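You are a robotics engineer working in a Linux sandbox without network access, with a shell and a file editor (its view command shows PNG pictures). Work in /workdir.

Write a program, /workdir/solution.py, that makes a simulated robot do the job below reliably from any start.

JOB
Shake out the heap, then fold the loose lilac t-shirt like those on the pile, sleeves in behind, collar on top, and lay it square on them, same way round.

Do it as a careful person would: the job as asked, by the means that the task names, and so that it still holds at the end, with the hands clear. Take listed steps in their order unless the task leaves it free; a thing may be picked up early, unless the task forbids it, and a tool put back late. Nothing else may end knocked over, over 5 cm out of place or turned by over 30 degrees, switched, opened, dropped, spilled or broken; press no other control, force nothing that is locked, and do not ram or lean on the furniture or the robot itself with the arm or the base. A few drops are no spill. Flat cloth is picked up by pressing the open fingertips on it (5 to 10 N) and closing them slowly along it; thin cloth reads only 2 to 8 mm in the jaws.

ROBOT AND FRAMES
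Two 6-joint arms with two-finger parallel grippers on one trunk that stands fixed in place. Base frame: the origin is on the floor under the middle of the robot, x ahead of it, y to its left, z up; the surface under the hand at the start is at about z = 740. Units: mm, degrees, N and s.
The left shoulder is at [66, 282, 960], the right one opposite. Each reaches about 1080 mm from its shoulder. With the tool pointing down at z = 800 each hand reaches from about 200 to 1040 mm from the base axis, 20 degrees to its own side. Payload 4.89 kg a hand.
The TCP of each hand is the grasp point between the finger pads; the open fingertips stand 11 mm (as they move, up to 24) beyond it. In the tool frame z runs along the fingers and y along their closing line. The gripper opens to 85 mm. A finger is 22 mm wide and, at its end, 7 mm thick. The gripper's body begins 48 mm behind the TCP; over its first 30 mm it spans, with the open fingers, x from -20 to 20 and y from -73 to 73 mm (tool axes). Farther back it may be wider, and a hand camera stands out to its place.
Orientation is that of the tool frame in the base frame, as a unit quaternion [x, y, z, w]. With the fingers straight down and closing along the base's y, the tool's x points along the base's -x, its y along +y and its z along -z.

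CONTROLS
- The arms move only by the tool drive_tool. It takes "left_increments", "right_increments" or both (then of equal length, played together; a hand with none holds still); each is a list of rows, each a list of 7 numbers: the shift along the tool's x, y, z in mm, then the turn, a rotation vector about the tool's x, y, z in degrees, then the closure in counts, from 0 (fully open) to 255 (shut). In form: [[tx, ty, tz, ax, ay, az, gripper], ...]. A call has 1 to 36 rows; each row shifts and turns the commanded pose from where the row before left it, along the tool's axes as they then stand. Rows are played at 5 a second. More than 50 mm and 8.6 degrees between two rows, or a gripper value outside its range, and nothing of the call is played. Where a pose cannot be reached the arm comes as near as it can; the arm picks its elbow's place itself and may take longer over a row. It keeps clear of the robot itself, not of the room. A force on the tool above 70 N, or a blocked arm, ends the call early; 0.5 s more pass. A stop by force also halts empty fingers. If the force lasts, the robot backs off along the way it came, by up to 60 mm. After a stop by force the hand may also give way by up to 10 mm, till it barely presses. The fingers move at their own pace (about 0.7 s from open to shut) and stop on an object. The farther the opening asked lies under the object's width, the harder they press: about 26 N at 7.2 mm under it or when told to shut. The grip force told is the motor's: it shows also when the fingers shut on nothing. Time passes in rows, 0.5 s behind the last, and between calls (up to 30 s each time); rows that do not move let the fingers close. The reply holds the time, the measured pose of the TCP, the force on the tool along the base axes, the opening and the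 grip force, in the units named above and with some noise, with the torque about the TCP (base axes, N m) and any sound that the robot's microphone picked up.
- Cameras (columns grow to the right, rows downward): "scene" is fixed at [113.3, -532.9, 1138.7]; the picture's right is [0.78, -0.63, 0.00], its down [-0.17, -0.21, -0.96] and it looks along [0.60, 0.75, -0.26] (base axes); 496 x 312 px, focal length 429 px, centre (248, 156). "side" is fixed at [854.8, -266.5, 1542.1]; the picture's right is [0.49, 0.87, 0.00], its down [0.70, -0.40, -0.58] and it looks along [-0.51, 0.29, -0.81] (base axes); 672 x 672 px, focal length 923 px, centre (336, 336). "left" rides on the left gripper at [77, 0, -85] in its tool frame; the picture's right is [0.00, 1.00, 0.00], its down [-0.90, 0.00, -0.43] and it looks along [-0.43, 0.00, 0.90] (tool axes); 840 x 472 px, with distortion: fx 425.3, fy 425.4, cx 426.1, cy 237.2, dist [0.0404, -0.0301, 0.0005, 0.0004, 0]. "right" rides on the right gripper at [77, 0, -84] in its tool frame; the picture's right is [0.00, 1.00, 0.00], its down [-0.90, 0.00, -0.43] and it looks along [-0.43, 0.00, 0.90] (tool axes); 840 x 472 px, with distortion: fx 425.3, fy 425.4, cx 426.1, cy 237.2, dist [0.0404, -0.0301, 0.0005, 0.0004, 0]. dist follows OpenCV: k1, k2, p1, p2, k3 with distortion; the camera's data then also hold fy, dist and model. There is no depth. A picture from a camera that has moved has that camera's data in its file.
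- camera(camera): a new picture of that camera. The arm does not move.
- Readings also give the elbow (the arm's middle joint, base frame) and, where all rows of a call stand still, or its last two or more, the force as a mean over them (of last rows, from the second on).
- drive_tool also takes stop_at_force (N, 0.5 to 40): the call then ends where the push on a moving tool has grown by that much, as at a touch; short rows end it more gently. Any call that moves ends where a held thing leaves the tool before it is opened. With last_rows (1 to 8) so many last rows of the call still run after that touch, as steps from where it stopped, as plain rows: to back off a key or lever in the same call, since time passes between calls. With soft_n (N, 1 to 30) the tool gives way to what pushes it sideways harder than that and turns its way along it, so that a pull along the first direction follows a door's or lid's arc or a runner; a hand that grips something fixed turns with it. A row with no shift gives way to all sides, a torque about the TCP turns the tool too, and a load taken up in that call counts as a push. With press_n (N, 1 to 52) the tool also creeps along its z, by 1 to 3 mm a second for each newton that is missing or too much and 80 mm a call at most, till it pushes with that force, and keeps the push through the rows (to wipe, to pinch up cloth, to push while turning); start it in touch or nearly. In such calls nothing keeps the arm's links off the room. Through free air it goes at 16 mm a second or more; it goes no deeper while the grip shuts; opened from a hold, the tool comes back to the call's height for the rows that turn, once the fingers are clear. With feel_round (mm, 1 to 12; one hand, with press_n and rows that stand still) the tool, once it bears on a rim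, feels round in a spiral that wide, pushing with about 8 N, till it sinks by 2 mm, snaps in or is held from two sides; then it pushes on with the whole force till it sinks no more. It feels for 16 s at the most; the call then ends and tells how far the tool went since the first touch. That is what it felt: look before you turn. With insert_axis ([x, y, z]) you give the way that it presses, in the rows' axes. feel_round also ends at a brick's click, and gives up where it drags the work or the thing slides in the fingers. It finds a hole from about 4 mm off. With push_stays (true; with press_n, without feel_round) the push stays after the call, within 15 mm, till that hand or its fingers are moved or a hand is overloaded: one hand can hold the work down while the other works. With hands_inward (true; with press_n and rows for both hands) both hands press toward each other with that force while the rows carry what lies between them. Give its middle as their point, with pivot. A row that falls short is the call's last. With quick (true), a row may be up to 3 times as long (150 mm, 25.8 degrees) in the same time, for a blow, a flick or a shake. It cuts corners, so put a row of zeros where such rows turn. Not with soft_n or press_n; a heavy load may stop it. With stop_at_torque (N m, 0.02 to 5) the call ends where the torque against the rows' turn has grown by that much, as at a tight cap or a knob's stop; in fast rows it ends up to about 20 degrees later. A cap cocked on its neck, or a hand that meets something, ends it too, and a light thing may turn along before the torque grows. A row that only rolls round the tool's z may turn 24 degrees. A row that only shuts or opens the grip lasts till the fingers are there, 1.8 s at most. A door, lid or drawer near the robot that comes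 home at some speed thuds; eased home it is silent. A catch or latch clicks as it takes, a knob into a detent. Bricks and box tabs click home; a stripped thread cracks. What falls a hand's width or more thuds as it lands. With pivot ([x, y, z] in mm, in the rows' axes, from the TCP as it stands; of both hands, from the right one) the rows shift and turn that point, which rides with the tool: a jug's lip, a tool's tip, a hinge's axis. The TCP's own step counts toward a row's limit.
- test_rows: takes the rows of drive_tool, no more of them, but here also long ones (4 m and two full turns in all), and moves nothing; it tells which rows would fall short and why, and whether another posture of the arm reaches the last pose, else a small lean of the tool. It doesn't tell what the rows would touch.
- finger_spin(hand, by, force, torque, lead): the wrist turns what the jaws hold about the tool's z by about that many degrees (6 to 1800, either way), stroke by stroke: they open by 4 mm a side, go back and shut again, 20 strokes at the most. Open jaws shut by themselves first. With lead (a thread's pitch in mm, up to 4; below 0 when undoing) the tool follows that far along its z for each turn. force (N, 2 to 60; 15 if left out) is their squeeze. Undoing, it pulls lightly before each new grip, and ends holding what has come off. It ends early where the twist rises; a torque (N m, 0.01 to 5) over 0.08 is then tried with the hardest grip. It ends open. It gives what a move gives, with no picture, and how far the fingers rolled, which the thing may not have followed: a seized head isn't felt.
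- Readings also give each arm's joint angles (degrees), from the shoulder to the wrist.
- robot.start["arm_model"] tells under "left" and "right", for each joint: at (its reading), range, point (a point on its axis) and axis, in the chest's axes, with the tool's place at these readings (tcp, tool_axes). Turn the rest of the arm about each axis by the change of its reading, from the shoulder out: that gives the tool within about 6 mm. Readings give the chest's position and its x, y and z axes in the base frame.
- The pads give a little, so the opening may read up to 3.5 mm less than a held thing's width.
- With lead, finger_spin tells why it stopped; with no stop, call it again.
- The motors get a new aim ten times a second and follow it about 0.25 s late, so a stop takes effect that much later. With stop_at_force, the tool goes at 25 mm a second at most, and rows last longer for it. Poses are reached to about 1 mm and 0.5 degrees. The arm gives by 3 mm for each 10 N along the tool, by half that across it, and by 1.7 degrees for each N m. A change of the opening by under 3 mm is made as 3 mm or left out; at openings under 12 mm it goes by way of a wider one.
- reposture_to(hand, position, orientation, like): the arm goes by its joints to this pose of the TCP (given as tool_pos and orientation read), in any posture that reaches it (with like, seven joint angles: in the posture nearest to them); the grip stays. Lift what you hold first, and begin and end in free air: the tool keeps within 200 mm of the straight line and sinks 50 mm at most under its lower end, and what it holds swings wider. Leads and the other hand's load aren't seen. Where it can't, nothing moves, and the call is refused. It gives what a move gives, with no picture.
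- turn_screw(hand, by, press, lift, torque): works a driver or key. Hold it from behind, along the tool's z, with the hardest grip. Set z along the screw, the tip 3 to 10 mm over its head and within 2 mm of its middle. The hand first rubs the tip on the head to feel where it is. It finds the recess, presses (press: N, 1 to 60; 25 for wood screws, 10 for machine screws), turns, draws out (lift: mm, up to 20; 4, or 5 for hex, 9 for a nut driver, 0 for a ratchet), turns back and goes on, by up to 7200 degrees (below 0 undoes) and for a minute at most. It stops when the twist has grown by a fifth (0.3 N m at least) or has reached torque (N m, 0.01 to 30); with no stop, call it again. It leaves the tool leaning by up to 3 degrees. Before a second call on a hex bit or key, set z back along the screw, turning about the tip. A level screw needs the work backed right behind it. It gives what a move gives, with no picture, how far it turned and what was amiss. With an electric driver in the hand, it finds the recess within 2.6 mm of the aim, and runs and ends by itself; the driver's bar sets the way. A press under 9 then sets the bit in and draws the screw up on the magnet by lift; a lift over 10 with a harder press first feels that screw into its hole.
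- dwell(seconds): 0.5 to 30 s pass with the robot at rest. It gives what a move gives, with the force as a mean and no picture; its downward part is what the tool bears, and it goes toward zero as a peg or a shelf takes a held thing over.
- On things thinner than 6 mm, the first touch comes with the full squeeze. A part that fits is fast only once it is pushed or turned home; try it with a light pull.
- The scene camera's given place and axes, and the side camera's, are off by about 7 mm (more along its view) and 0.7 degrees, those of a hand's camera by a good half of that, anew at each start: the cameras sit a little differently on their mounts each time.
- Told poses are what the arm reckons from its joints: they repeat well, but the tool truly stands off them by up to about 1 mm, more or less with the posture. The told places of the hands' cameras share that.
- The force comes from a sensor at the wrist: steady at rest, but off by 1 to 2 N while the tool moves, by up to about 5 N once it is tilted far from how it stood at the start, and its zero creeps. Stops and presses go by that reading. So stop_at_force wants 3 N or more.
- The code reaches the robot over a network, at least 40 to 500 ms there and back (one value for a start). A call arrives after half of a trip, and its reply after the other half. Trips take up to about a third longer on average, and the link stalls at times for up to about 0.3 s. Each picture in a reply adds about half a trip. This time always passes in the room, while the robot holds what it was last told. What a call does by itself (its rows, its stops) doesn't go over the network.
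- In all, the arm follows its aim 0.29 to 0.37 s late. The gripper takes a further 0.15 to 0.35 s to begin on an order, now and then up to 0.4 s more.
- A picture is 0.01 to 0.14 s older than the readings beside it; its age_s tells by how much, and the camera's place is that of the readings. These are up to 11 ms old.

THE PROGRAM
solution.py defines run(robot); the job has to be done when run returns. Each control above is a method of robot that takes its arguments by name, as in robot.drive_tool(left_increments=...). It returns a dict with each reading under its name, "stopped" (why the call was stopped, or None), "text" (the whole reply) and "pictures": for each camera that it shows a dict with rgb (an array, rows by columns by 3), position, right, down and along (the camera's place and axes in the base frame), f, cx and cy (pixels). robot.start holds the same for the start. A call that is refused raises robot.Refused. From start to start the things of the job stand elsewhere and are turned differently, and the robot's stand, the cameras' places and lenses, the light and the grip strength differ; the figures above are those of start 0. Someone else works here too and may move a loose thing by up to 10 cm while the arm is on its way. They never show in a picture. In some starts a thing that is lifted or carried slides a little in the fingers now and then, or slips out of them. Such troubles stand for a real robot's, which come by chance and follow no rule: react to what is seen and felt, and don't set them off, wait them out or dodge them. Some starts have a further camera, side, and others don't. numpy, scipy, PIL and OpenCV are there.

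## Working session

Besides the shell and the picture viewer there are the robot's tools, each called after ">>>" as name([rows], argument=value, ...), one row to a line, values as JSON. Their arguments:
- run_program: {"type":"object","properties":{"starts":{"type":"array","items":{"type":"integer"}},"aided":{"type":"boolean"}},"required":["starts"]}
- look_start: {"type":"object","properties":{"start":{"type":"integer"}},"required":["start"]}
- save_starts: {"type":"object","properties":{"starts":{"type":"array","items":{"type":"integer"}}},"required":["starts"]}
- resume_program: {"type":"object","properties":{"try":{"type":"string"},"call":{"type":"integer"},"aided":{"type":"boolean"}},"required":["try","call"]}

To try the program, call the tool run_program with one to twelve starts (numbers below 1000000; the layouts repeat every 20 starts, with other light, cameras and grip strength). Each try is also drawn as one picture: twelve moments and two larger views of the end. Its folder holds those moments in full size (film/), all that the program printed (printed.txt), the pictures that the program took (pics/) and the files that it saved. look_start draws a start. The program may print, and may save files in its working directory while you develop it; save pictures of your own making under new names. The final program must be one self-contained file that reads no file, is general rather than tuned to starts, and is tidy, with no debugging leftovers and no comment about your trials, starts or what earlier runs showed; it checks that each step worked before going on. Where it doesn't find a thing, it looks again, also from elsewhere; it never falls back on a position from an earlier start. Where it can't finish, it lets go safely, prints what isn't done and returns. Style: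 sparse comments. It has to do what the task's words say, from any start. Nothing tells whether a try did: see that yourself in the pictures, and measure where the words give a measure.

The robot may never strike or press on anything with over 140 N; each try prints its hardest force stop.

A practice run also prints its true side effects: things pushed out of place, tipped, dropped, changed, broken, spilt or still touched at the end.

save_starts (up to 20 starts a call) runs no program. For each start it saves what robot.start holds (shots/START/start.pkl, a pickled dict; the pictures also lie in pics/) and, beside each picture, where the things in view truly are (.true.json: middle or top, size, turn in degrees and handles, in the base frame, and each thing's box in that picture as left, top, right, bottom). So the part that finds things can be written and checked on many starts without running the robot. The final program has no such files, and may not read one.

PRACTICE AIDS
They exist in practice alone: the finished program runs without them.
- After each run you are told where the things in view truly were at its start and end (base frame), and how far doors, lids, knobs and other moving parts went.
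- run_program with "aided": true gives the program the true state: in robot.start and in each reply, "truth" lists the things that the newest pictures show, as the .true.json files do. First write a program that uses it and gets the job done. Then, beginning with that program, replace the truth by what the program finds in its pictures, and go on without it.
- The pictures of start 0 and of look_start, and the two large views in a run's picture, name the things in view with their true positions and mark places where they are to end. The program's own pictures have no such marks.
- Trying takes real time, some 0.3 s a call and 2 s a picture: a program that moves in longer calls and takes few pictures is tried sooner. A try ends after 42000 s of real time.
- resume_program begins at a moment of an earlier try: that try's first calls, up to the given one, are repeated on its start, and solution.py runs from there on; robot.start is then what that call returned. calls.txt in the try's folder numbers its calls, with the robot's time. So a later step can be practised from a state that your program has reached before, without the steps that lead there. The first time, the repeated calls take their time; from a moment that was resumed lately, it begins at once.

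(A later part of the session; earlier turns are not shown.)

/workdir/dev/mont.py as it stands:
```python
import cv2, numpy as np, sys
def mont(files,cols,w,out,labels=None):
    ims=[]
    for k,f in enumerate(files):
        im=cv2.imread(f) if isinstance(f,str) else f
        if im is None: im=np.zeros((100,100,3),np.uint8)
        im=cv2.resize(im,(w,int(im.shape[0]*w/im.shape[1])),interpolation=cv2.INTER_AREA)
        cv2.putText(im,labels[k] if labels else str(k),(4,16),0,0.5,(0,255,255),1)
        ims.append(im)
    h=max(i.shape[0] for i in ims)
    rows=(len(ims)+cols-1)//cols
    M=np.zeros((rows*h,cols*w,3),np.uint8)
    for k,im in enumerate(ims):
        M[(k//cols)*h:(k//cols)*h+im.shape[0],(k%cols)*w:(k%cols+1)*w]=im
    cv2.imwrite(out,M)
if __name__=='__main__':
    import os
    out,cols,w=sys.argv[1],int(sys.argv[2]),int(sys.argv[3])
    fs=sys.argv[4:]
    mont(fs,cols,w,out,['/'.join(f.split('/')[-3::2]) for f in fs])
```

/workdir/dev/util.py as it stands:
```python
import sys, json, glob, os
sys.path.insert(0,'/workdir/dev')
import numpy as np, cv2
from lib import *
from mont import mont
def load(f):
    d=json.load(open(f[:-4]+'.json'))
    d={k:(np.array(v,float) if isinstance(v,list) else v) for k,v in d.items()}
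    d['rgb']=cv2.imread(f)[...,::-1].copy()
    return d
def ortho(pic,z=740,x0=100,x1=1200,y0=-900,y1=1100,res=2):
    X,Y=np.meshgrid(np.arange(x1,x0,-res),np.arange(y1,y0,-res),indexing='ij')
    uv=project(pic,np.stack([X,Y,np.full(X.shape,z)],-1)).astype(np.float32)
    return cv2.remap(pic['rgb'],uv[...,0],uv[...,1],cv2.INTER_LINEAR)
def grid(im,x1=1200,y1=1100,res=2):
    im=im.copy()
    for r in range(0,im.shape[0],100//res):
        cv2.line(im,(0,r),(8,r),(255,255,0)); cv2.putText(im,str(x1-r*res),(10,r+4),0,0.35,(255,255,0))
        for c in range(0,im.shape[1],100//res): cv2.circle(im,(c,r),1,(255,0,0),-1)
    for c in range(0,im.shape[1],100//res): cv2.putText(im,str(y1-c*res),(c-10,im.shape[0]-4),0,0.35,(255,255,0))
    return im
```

```bash
cd /workdir
cut -c1-210 runs/005_start4/printed.txt | head -48; ls runs/005_start4/pics | grep png | xargs
```

```text
survey t 2.0 real 5 L [ 400.  149. 1400.] 85.0 [ 0.6  0.2 -0.5] R [ 400. -400. 1400.] 85.0 [-0.2  1.1 -0.8] None []
 low t 7.7 real 44 L [ 419.  419. 1299.] 85.0 [ 0.3  0.1 -0.2] R [443. -60. 766.] 85.0 [-0.3  0.7  0. ] None []
 pinched t 12.9 real 307 L [ 419.  419. 1299.] 85.0 [ 0.4  0.1 -0.2] R [444. -60. 766.] 6.6 [ 1.8 -0.3  7. ] None []
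 raised t 14.1 real 368 L [ 419.  419. 1299.] 85.0 [-0.1  0.2  0.1] R [444. -60. 833.] 6.6 [ 0.2  0.9 -0.9] None []
hung t 17.8 real 547 L [ 420.  380. 1201.] 85.0 [-2.  -2.1  2.2] R [ 564.  -58. 1719.] 6.3 [0.3 6.7 0.5] None []
shaken t 21.7 real 740 L [ 420.  380. 1201.] 85.0 [-2.1 -2.1  1.8] R [ 560.  -60. 1719.] 6.3 [0.8 6.9 0.2] None []
   truth [[575.0, 24.0, 1041.0], [610.0, -47.0, 1263.0], [557.0, -49.0, 1691.0], [596.0, -49.0, 1132.0]] neck [519.0, -100.0, 1482.0] open 0.07 top 1751.0
   length 696.7389883464691
line t 26.7 real 978 L [ 578.  129. 1130.] 85.0 [ 0.8  1.1 -0.5] R [ 560. -500. 1107.] 6.3 [ 0.5  1.4 -1. ] None []
   truth [[696.0, 14.0, 742.0], [610.0, -231.0, 766.0], [539.0, -479.0, 1102.0], [583.0, -122.0, 746.0]] neck [511.0, -454.0, 827.0] open 0.22 top 1120.0
   tip [690.36666667  15.83333333] [0.17283146 0.98495141]
 low t 36.7 real 1164 L [ 420.  420. 1200.] 85.0 [ 0.5  0.8 -0.2] R [686.  -4. 766.] 85.0 [ 0.1  0.  -0.4] None []
 pinched t 42.5 real 1375 L [ 420.  420. 1201.] 85.0 [0.8 0.5 0. ] R [686.  -4. 764.] 3.1 [-3.6  1.3  7.7] None []
 raised t 43.7 real 1415 L [ 420.  420. 1200.] 85.0 [ 0.5  0.6 -0.3] R [686.  -5. 831.] 3.1 [ 0.3  0.4 -1.2] None []
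hung t 47.7 real 1516 L [ 420.  380. 1200.] 85.0 [-1.8 -1.7  1.9] R [ 561.  -59. 1720.] 3.1 [0.1 5.8 0.4] None []
shaken t 51.5 real 1631 L [ 420.  380. 1200.] 85.0 [-1.7 -2.2  1.9] R [ 560.  -60. 1719.] 3.1 [0.8 6.2 0.1] None []
   truth [[581.0, -51.0, 1726.0], [645.0, -69.0, 1294.0], [558.0, -126.0, 935.0], [602.0, -57.0, 1163.0]] neck [545.0, -49.0, 1020.0] open 0.06 top 1737.0
   length 772.7942801960214
line t 56.3 real 1747 L [ 579.  130. 1129.] 85.0 [0.3 0.5 0. ] R [ 558. -500. 1183.] 3.1 [ 0.1  1.9 -0.9] None []
   truth [[571.0, -506.0, 1162.0], [599.0, -395.0, 773.0], [537.0, -106.0, 745.0], [577.0, -242.0, 749.0]] neck [513.0, -99.0, 762.0] open 0.2 top 1189.0
   tip [459.73333333 -49.46666667] [-0.51245478  0.85871421]
 low t 59.6 real 1849 L [471. -70. 766.] 85.0 [0.1 0.  0.1] R [ 558. -500. 1183.] 3.1 [ 0.   0.8 -1.3] None []
 pinched t 65.3 real 2023 L [471. -69. 764.] 3.8 [ 1.3 -1.4  5.1] R [ 558. -500. 1183.] 3.1 [ 0.3  1.  -1.4] None []
 raised t 66.5 real 2053 L [471. -69. 831.] 3.8 [ 0.   0.  -0.3] R [ 558. -500. 1183.] 3.1 [ 0.4  0.7 -1.2] None []
spread t 69.9 real 2143 L [ 577.  263. 1389.] 3.8 [-3.5 -5.4  0.8] R [ 576. -392. 1390.] 3.1 [ 0.1  5.7 -0.2] None []
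 stretch 682 -0.7 t 71.3 real 2180 L [ 575.  276. 1389.] 3.8 [-3.7 -6.3  0.9] R [ 575. -407. 1390.] 3.1 [0.9 6.3 0.4] None []
 stretch 712 -2.3 t 72.7 real 2212 L [ 575.  291. 1390.] 4.5 [-2.8 -7.7  0.9] R [ 575. -421. 1390.] 3.5 [ 1.   8.1 -0.1] None []
 stretch 742 -6.1 t 74.1 real 2248 L [ 574.  305. 1390.] 5.2 [ -3.6 -11.6   0.5] R [ 574. -436. 1390.] 3.5 [ 1.8 11.8  1.2] None []
shaken t 76.5 real 2317 L [ 575.  306. 1390.] 5.2 [ -3.2 -11.7   0.1] R [ 575. -436. 1390.] 3.5 [ 1.5 11.9  0.2] None []
   truth [[599.0, -444.0, 1384.0], [643.0, -36.0, 1316.0], [602.0, 288.0, 1151.0], [637.0, 8.0, 1152.0]] neck [619.0, 299.0, 1401.0] open 0.15 top 1418.0
laid t 80.7 real 2451 L [309. 301. 807.] 4.5 [-0.3 -4.3 -0.2] R [ 318. -440.  810.] 3.1 [ 0.5  4.5 -0.9] None ["right hand out of reach, approached as far as the arm can: row 16 (row 16: the arm would meet the 
survey t 86.6 real 2547 L [ 403.  150. 1399.] 84.7 [-0.1  0.4 -0.2] R [ 403. -401. 1399.] 84.7 [-0.2  0.1 -1.8] None []
   truth [[273.0, -325.0, 743.0], [422.0, 21.0, 754.0], [557.0, 333.0, 743.0], [566.0, 31.0, 747.0]] neck [362.0, 335.0, 768.0] open 0.36 top 794.0
 low t 91.0 real 2557 L [539. 317. 767.] 84.7 [0.  0.3 0. ] R [542.  35. 768.] 84.7 [-0.2  0.3  0. ] None []
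 pinched t 102.2 real 2873 L [539. 316. 766.] 4.9 [ 1.1 -0.2  6.6] R [542.  35. 766.] 3.8 [0.  1.4 6.3] None []
 raised t 103.3 real 2910 L [538. 317. 833.] 4.9 [-0.3  0.   0.2] R [542.  35. 833.] 3.8 [-0.3  1.1 -1.4] None []
spread t 107.6 real 3042 L [ 576.  256. 1470.] 3.8 [-3.6 -6.3  1.3] R [ 577. -373. 1470.] 3.8 [ 0.9  6.8 -0.2] None []
 stretch 660 -2.8 t 109.0 real 3075 L [ 575.  269. 1470.] 4.5 [-3.6 -9.2  1.8] R [ 576. -389. 1470.] 3.8 [ 0.6  9.6 -0.5] None []
shaken t 111.4 real 3138 L [ 575.  270. 1470.] 4.5 [ -3.8 -10.    1.2] R [ 575. -390. 1470.] 3.8 [ 0.8 10.4  0.2] None []
   truth [[576.0, -285.0, 932.0], [580.0, 165.0, 953.0], [593.0, 271.0, 1481.0], [587.0, -391.0, 1485.0]] neck [559.0, -58.0, 1375.0] open 0.12 top 1488.0
laid t 115.6 real 3237 L [307. 273. 808.] 4.5 [ 0.6 -3.7  0.1] R [ 319. -392.  809.] 3.8 [ 0.7  3.6 -0.4] None ["right hand out of reach, approached as far as the arm can: row 16 (row 16: the arm would meet the
survey t 121.6 real 3284 L [ 399.  148. 1400.] 85.0 [0.1 0.2 0.5] R [ 403. -400. 1399.] 85.0 [-0.2  0.2 -0.8] None []
   truth [[779.0, -303.0, 754.0], [753.0, 176.0, 742.0], [228.0, 219.0, 737.0], [329.0, -423.0, 765.0]] neck [271.0, -83.0, 742.0] open 0.76 top 776.0
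 low t 126.0 real 3298 L [734. 158. 767.] 85.0 [-0.2  0.   0.1] R [ 763. -284.  767.] 85.0 [ 0.4  0.5 -0.2] None []
 pinched t 140.4 real 3605 L [735. 158. 766.] 3.8 [-0.1 -1.2  7.4] R [ 763. -283.  764.] 3.1 [-1.3 -0.3  5.9] None []
 raised t 141.6 real 3629 L [734. 158. 833.] 3.5 [-0.2 -0.3 -0.1] R [ 763. -283.  831.] 3.1 [ 0.7  0.7 -1.3] None []
spread t 145.2 real 3715 L [ 577.  130. 1590.] 3.5 [-4.  -5.2  1.7] R [ 574. -250. 1590.] 3.1 [0.8 5.4 0.1] None []
 stretch 410 -0.7 t 146.6 real 3745 L [ 575.  145. 1590.] 3.5 [-3.9 -5.6  1.9] R [ 575. -264. 1589.] 3.1 [0.8 6.4 0.7] None []
000_left.png 000_right.png 000_scene.png 000_side.png 002_left.png 003_right.png 014_left.png 016_left.png 029_left.png 032_left.png 045_scene.png 051_left.png 052_right.png 063_scene.png 069_left.png 070_right.png 083_scene.png 089_left.png 090_right.png
```

```bash
cd /workdir; python3 - <<'E'
import sys; sys.path.insert(0,'dev')
from util import *
ims=[]
for s in (4,15):
    fs=sorted(glob.glob(f'runs/005_start{s}/pics/*.png'))
    L=[f for f in fs if 'left' in f][-3:]; R=[f for f in fs if 'right' in f][-3:]
    for l,r in zip(L,R):
        a=ortho(load(l),y0=-750,y1=500,x1=1150,x0=150); b=ortho(load(r),y0=-750,y1=500,x1=1150,x0=150)
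        a[:,310:]=b[:,310:]
        ims.append(grid(a,1150,500)[...,::-1].copy())
mont(ims,3,625,'dev/m.png')
E
```

```text
(no output)
```

View /workdir/dev/m.png

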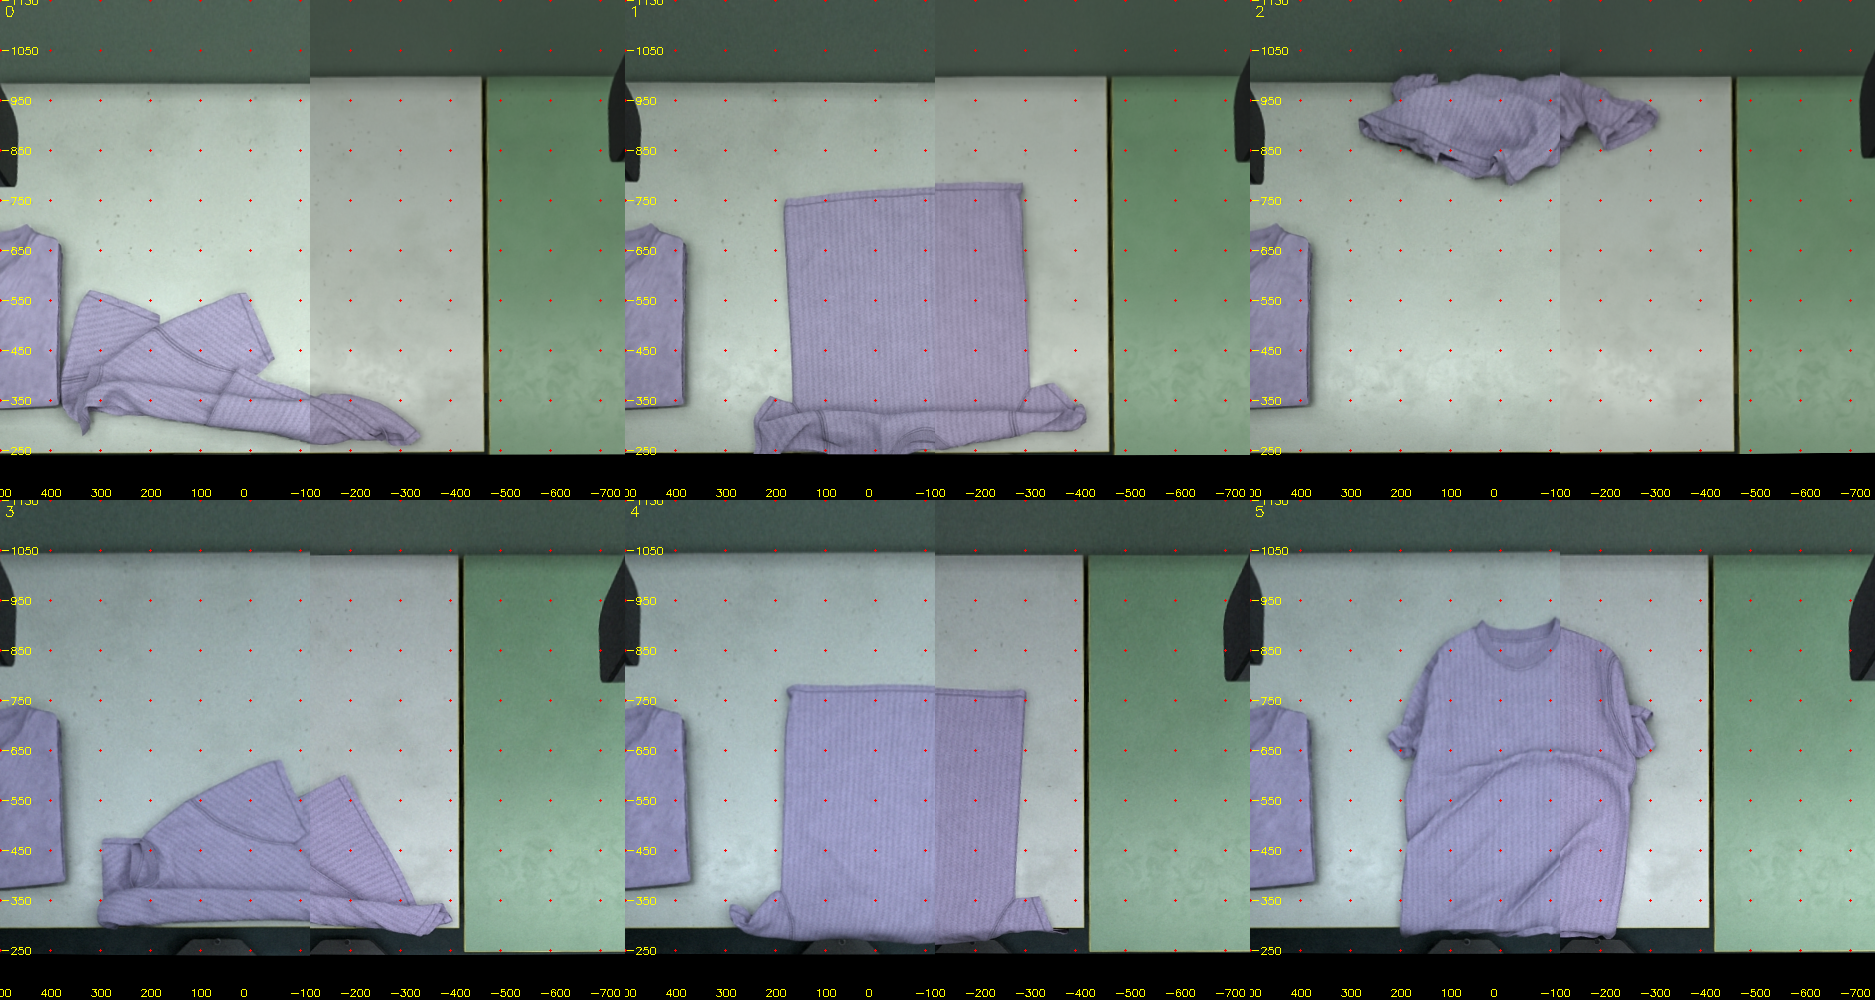

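```bash
cd /workdir; A=runs/005_start4/pics; B=runs/005_start15/pics; ls $B | grep png | xargs; python3 - <<'E'
import sys; sys.path.insert(0,'dev')
from util import *
A=sorted(glob.glob('runs/005_start4/pics/*.png')); B=sorted(glob.glob('runs/005_start15/pics/*.png'))
l=lambda X,k:[f for f in X if k in f]
fs=[l(A,'left')[2],l(A,'left')[3],l(A,'left')[4],l(A,'left')[5],l(B,'left')[4],l(B,'left')[5],l(A,'scene')[2],l(B,'scene')[3]]
ims=[cv2.imread(f) for f in fs]
for i in range(6): ims[i]=ims[i][::-1,::-1].copy()
mont(ims,2,760,'dev/m.png')
E
cut -c1-170 runs/005_start15/printed.txt | sed -n 3,36p | grep -v -E 'raised|hung'
```

```text
000_left.png 000_right.png 000_scene.png 000_side.png 002_left.png 003_right.png 014_left.png 017_left.png 029_left.png 032_left.png 043_scene.png 050_left.png 051_right.png 061_scene.png 067_left.png 068_right.png 081_scene.png 087_left.png 088_right.png
 pinched t 19.8 real 574 L [ 420.  420. 1300.] 85.2 [ 0.4  0.2 -0.1] R [668.   1. 766.] 7.5 [-1.5 -1.   7.5] None []
shaken t 29.9 real 1016 L [ 420.  380. 1201.] 85.2 [0.2 0.  2. ] R [ 559.  -60. 1720.] 4.0 [-0.5 -3.  -0.5] None []
   truth [[572.0, -18.0, 1375.0], [477.0, -28.0, 1193.0], [541.0, -108.0, 1175.0], [581.0, -39.0, 1700.0]] neck [581.0, -33.0, 1366.0] open 0.08 top 1719.0
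   length 545.8605599959412
line t 35.9 real 1333 L [ 579.  130. 1130.] 85.2 [0.4 0.2 0.1] R [ 560. -501.  957.] 4.0 [-0.3  0.  -0.5] None []
   truth [[501.0, -272.0, 775.0], [473.0, -135.0, 742.0], [563.0, -148.0, 754.0], [551.0, -487.0, 928.0]] neck [528.0, -261.0, 781.0] open 0.18 top 972.0
   tip [ 449.12568306 -147.10382514] [-0.21302359  0.97704706]
 low t 45.5 real 1491 L [ 420.  420. 1199.] 85.2 [ 0.3  0.1 -0.2] R [ 454. -168.  767.] 85.2 [ 0.  -0.1  0. ] None []
 pinched t 53.2 real 1685 L [ 420.  420. 1199.] 85.2 [ 0.1 -0.1  0. ] R [ 454. -168.  764.] 2.8 [-1.  -0.6  6.3] None []
shaken t 62.7 real 1911 L [ 420.  380. 1200.] 85.2 [ 0.5 -0.6  2.2] R [ 560.  -60. 1719.] 2.8 [-0.5 -3.4 -0.9] None []
   truth [[659.0, -41.0, 1284.0], [579.0, -51.0, 1711.0], [582.0, -45.0, 1127.0], [503.0, -100.0, 933.0]] neck [572.0, -41.0, 999.0] open 0.08 top 1711.0
   length 807.340659219878
line t 67.8 real 2023 L [ 579.  130. 1129.] 85.2 [ 0.3  0.3 -0.4] R [ 560. -501. 1219.] 2.8 [-0.5  0.4 -0.2] None []
   truth [[547.0, -589.0, 784.0], [558.0, -500.0, 1196.0], [597.0, -289.0, 741.0], [460.0, -86.0, 741.0]] neck [545.0, -134.0, 742.0] open 0.24 top 1208.0
   tip [572.86956522 -21.66459627] [0.22382202 0.97463003]
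 low t 72.2 real 2132 L [568. -43. 768.] 85.2 [ 0.2 -0.2  0.7] R [ 560. -501. 1219.] 2.8 [-0.2  0.3 -0.5] None []
 pinched t 84.3 real 2491 L [569. -44. 767.] 7.5 [-1.   0.9  7.9] R [ 560. -501. 1219.] 2.8 [-0.1  0.2 -0.3] None []
spread t 89.3 real 2601 L [ 624.  246. 1391.] 7.5 [-0.7 -1.9  1.1] R [ 625. -440. 1390.] 2.8 [-0.9  1.   0.9] None []
 stretch 717 -1.6 t 90.8 real 2632 L [ 625.  262. 1390.] 7.5 [-0.5 -3.8  0.7] R [ 626. -455. 1390.] 2.8 [-0.9  2.2  1.4] None []
 stretch 747 -3.0 t 92.4 real 2665 L [ 625.  276. 1391.] 8.0 [-0.5 -5.   0.3] R [ 624. -470. 1390.] 2.8 [-0.6  3.8  1.4] None []
shaken t 94.9 real 2717 L [ 624.  277. 1389.] 8.0 [-0.6 -5.   0.8] R [ 625. -470. 1391.] 2.8 [-0.9  3.6  1.3] None []
   truth [[593.0, -185.0, 1048.0], [637.0, -475.0, 1373.0], [646.0, -34.0, 1064.0], [686.0, 277.0, 1249.0]] neck [659.0, 226.0, 1335.0] open 0.15 top 1414.0
laid t 100.3 real 2866 L [327. 274. 799.] 7.5 [ 0.5 -2.2 -0.5] R [ 323. -471.  801.] 2.8 [ 0.4  2.3 -0.2] None []
survey t 106.4 real 2966 L [ 401.  149. 1400.] 85.2 [ 0.1 -0.2  0.2] R [ 400. -400. 1399.] 84.8 [ 0.  -0.4  0. ] None []
   truth [[594.0, -196.0, 742.0], [324.0, -402.0, 742.0], [625.0, -30.0, 743.0], [452.0, 288.0, 744.0]] neck [380.0, 235.0, 759.0] open 0.44 top 794.0
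 low t 111.7 real 2984 L [438. 268. 767.] 85.2 [ 0.3 -0.2  0.5] R [600. -28. 766.] 84.8 [-0.5 -0.7 -0.1] None []
 pinched t 118.1 real 3134 L [439. 268. 766.] 6.0 [-5.2  0.7 24.9] R [600. -28. 766.] 4.8 [0.5 0.1 4.5] None []
spread t 123.2 real 3258 L [ 626.  243. 1471.] 6.5 [ 0.  -3.4  1.6] R [ 626. -384. 1469.] 4.8 [-0.8  2.2  0.8] None []
```

View /workdir/dev/m.png

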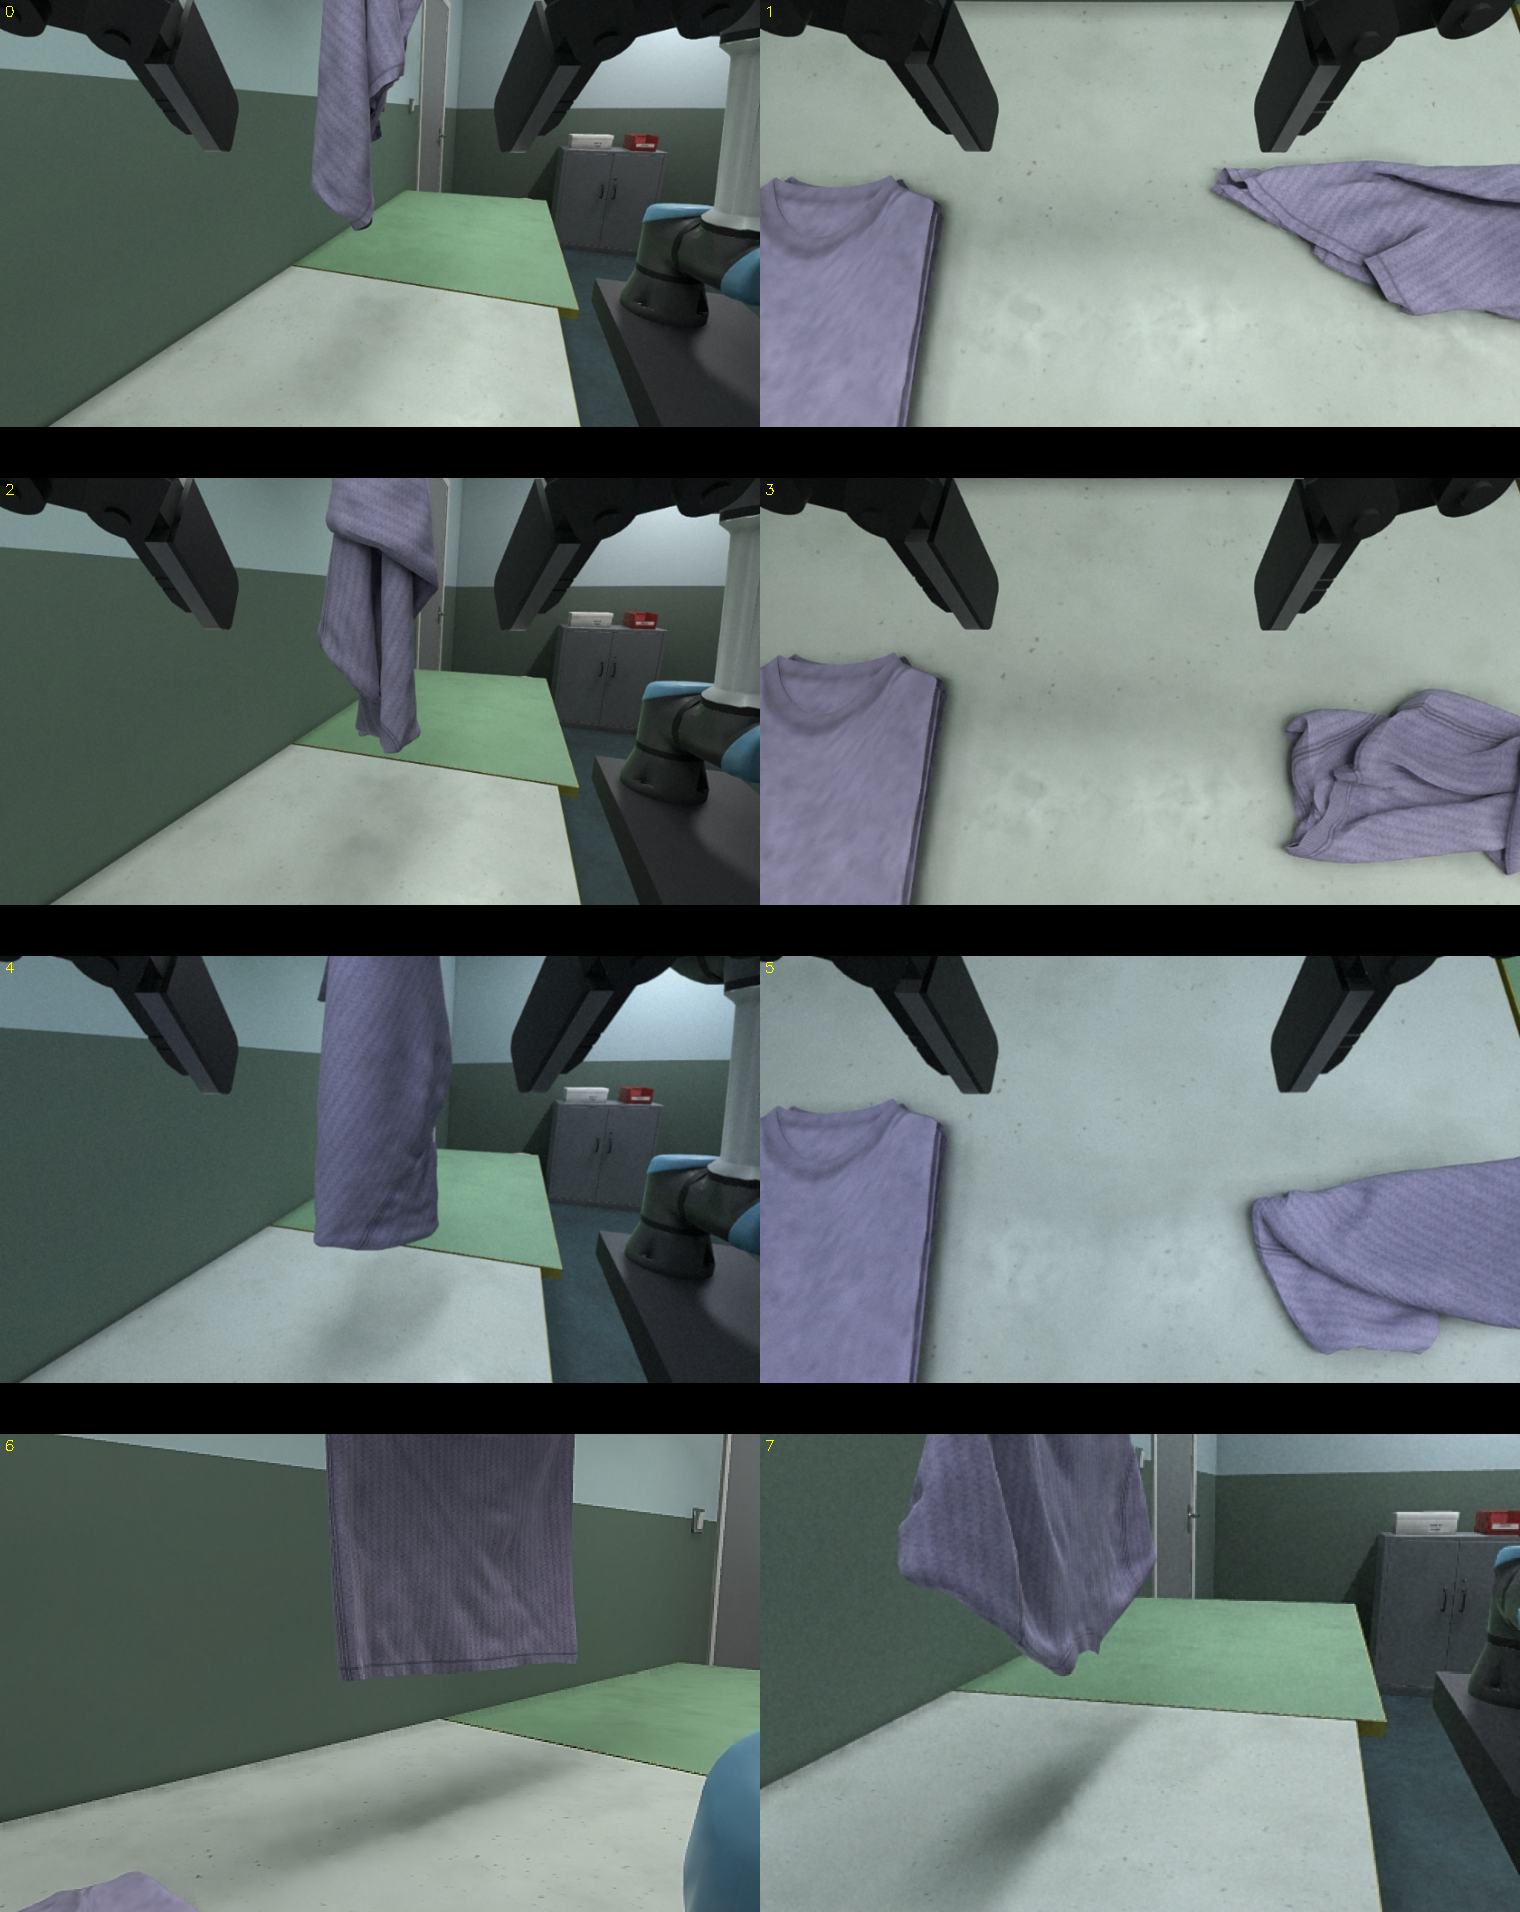

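```bash
cd /workdir
python3 - <<'E'
import sys; sys.path.insert(0,'dev')
from util import *
ims=[]
for f,b in (('005_start15/pics/087_left',(250,950,-350,350)),('005_start15/pics/050_left',(250,950,-350,350)),('005_start4/pics/051_left',(200,900,-300,400))):
    a=ortho(load('runs/'+f+'.png'),743,*b,res=1)
    a=np.clip((a.astype(float)-70)*2.0,0,255).astype(np.uint8)
    ims.append(grid(a,b[1],b[3],1)[...,::-1].copy())
mont(ims,3,660,'dev/m.png')
E
```

```text
(no output)
```

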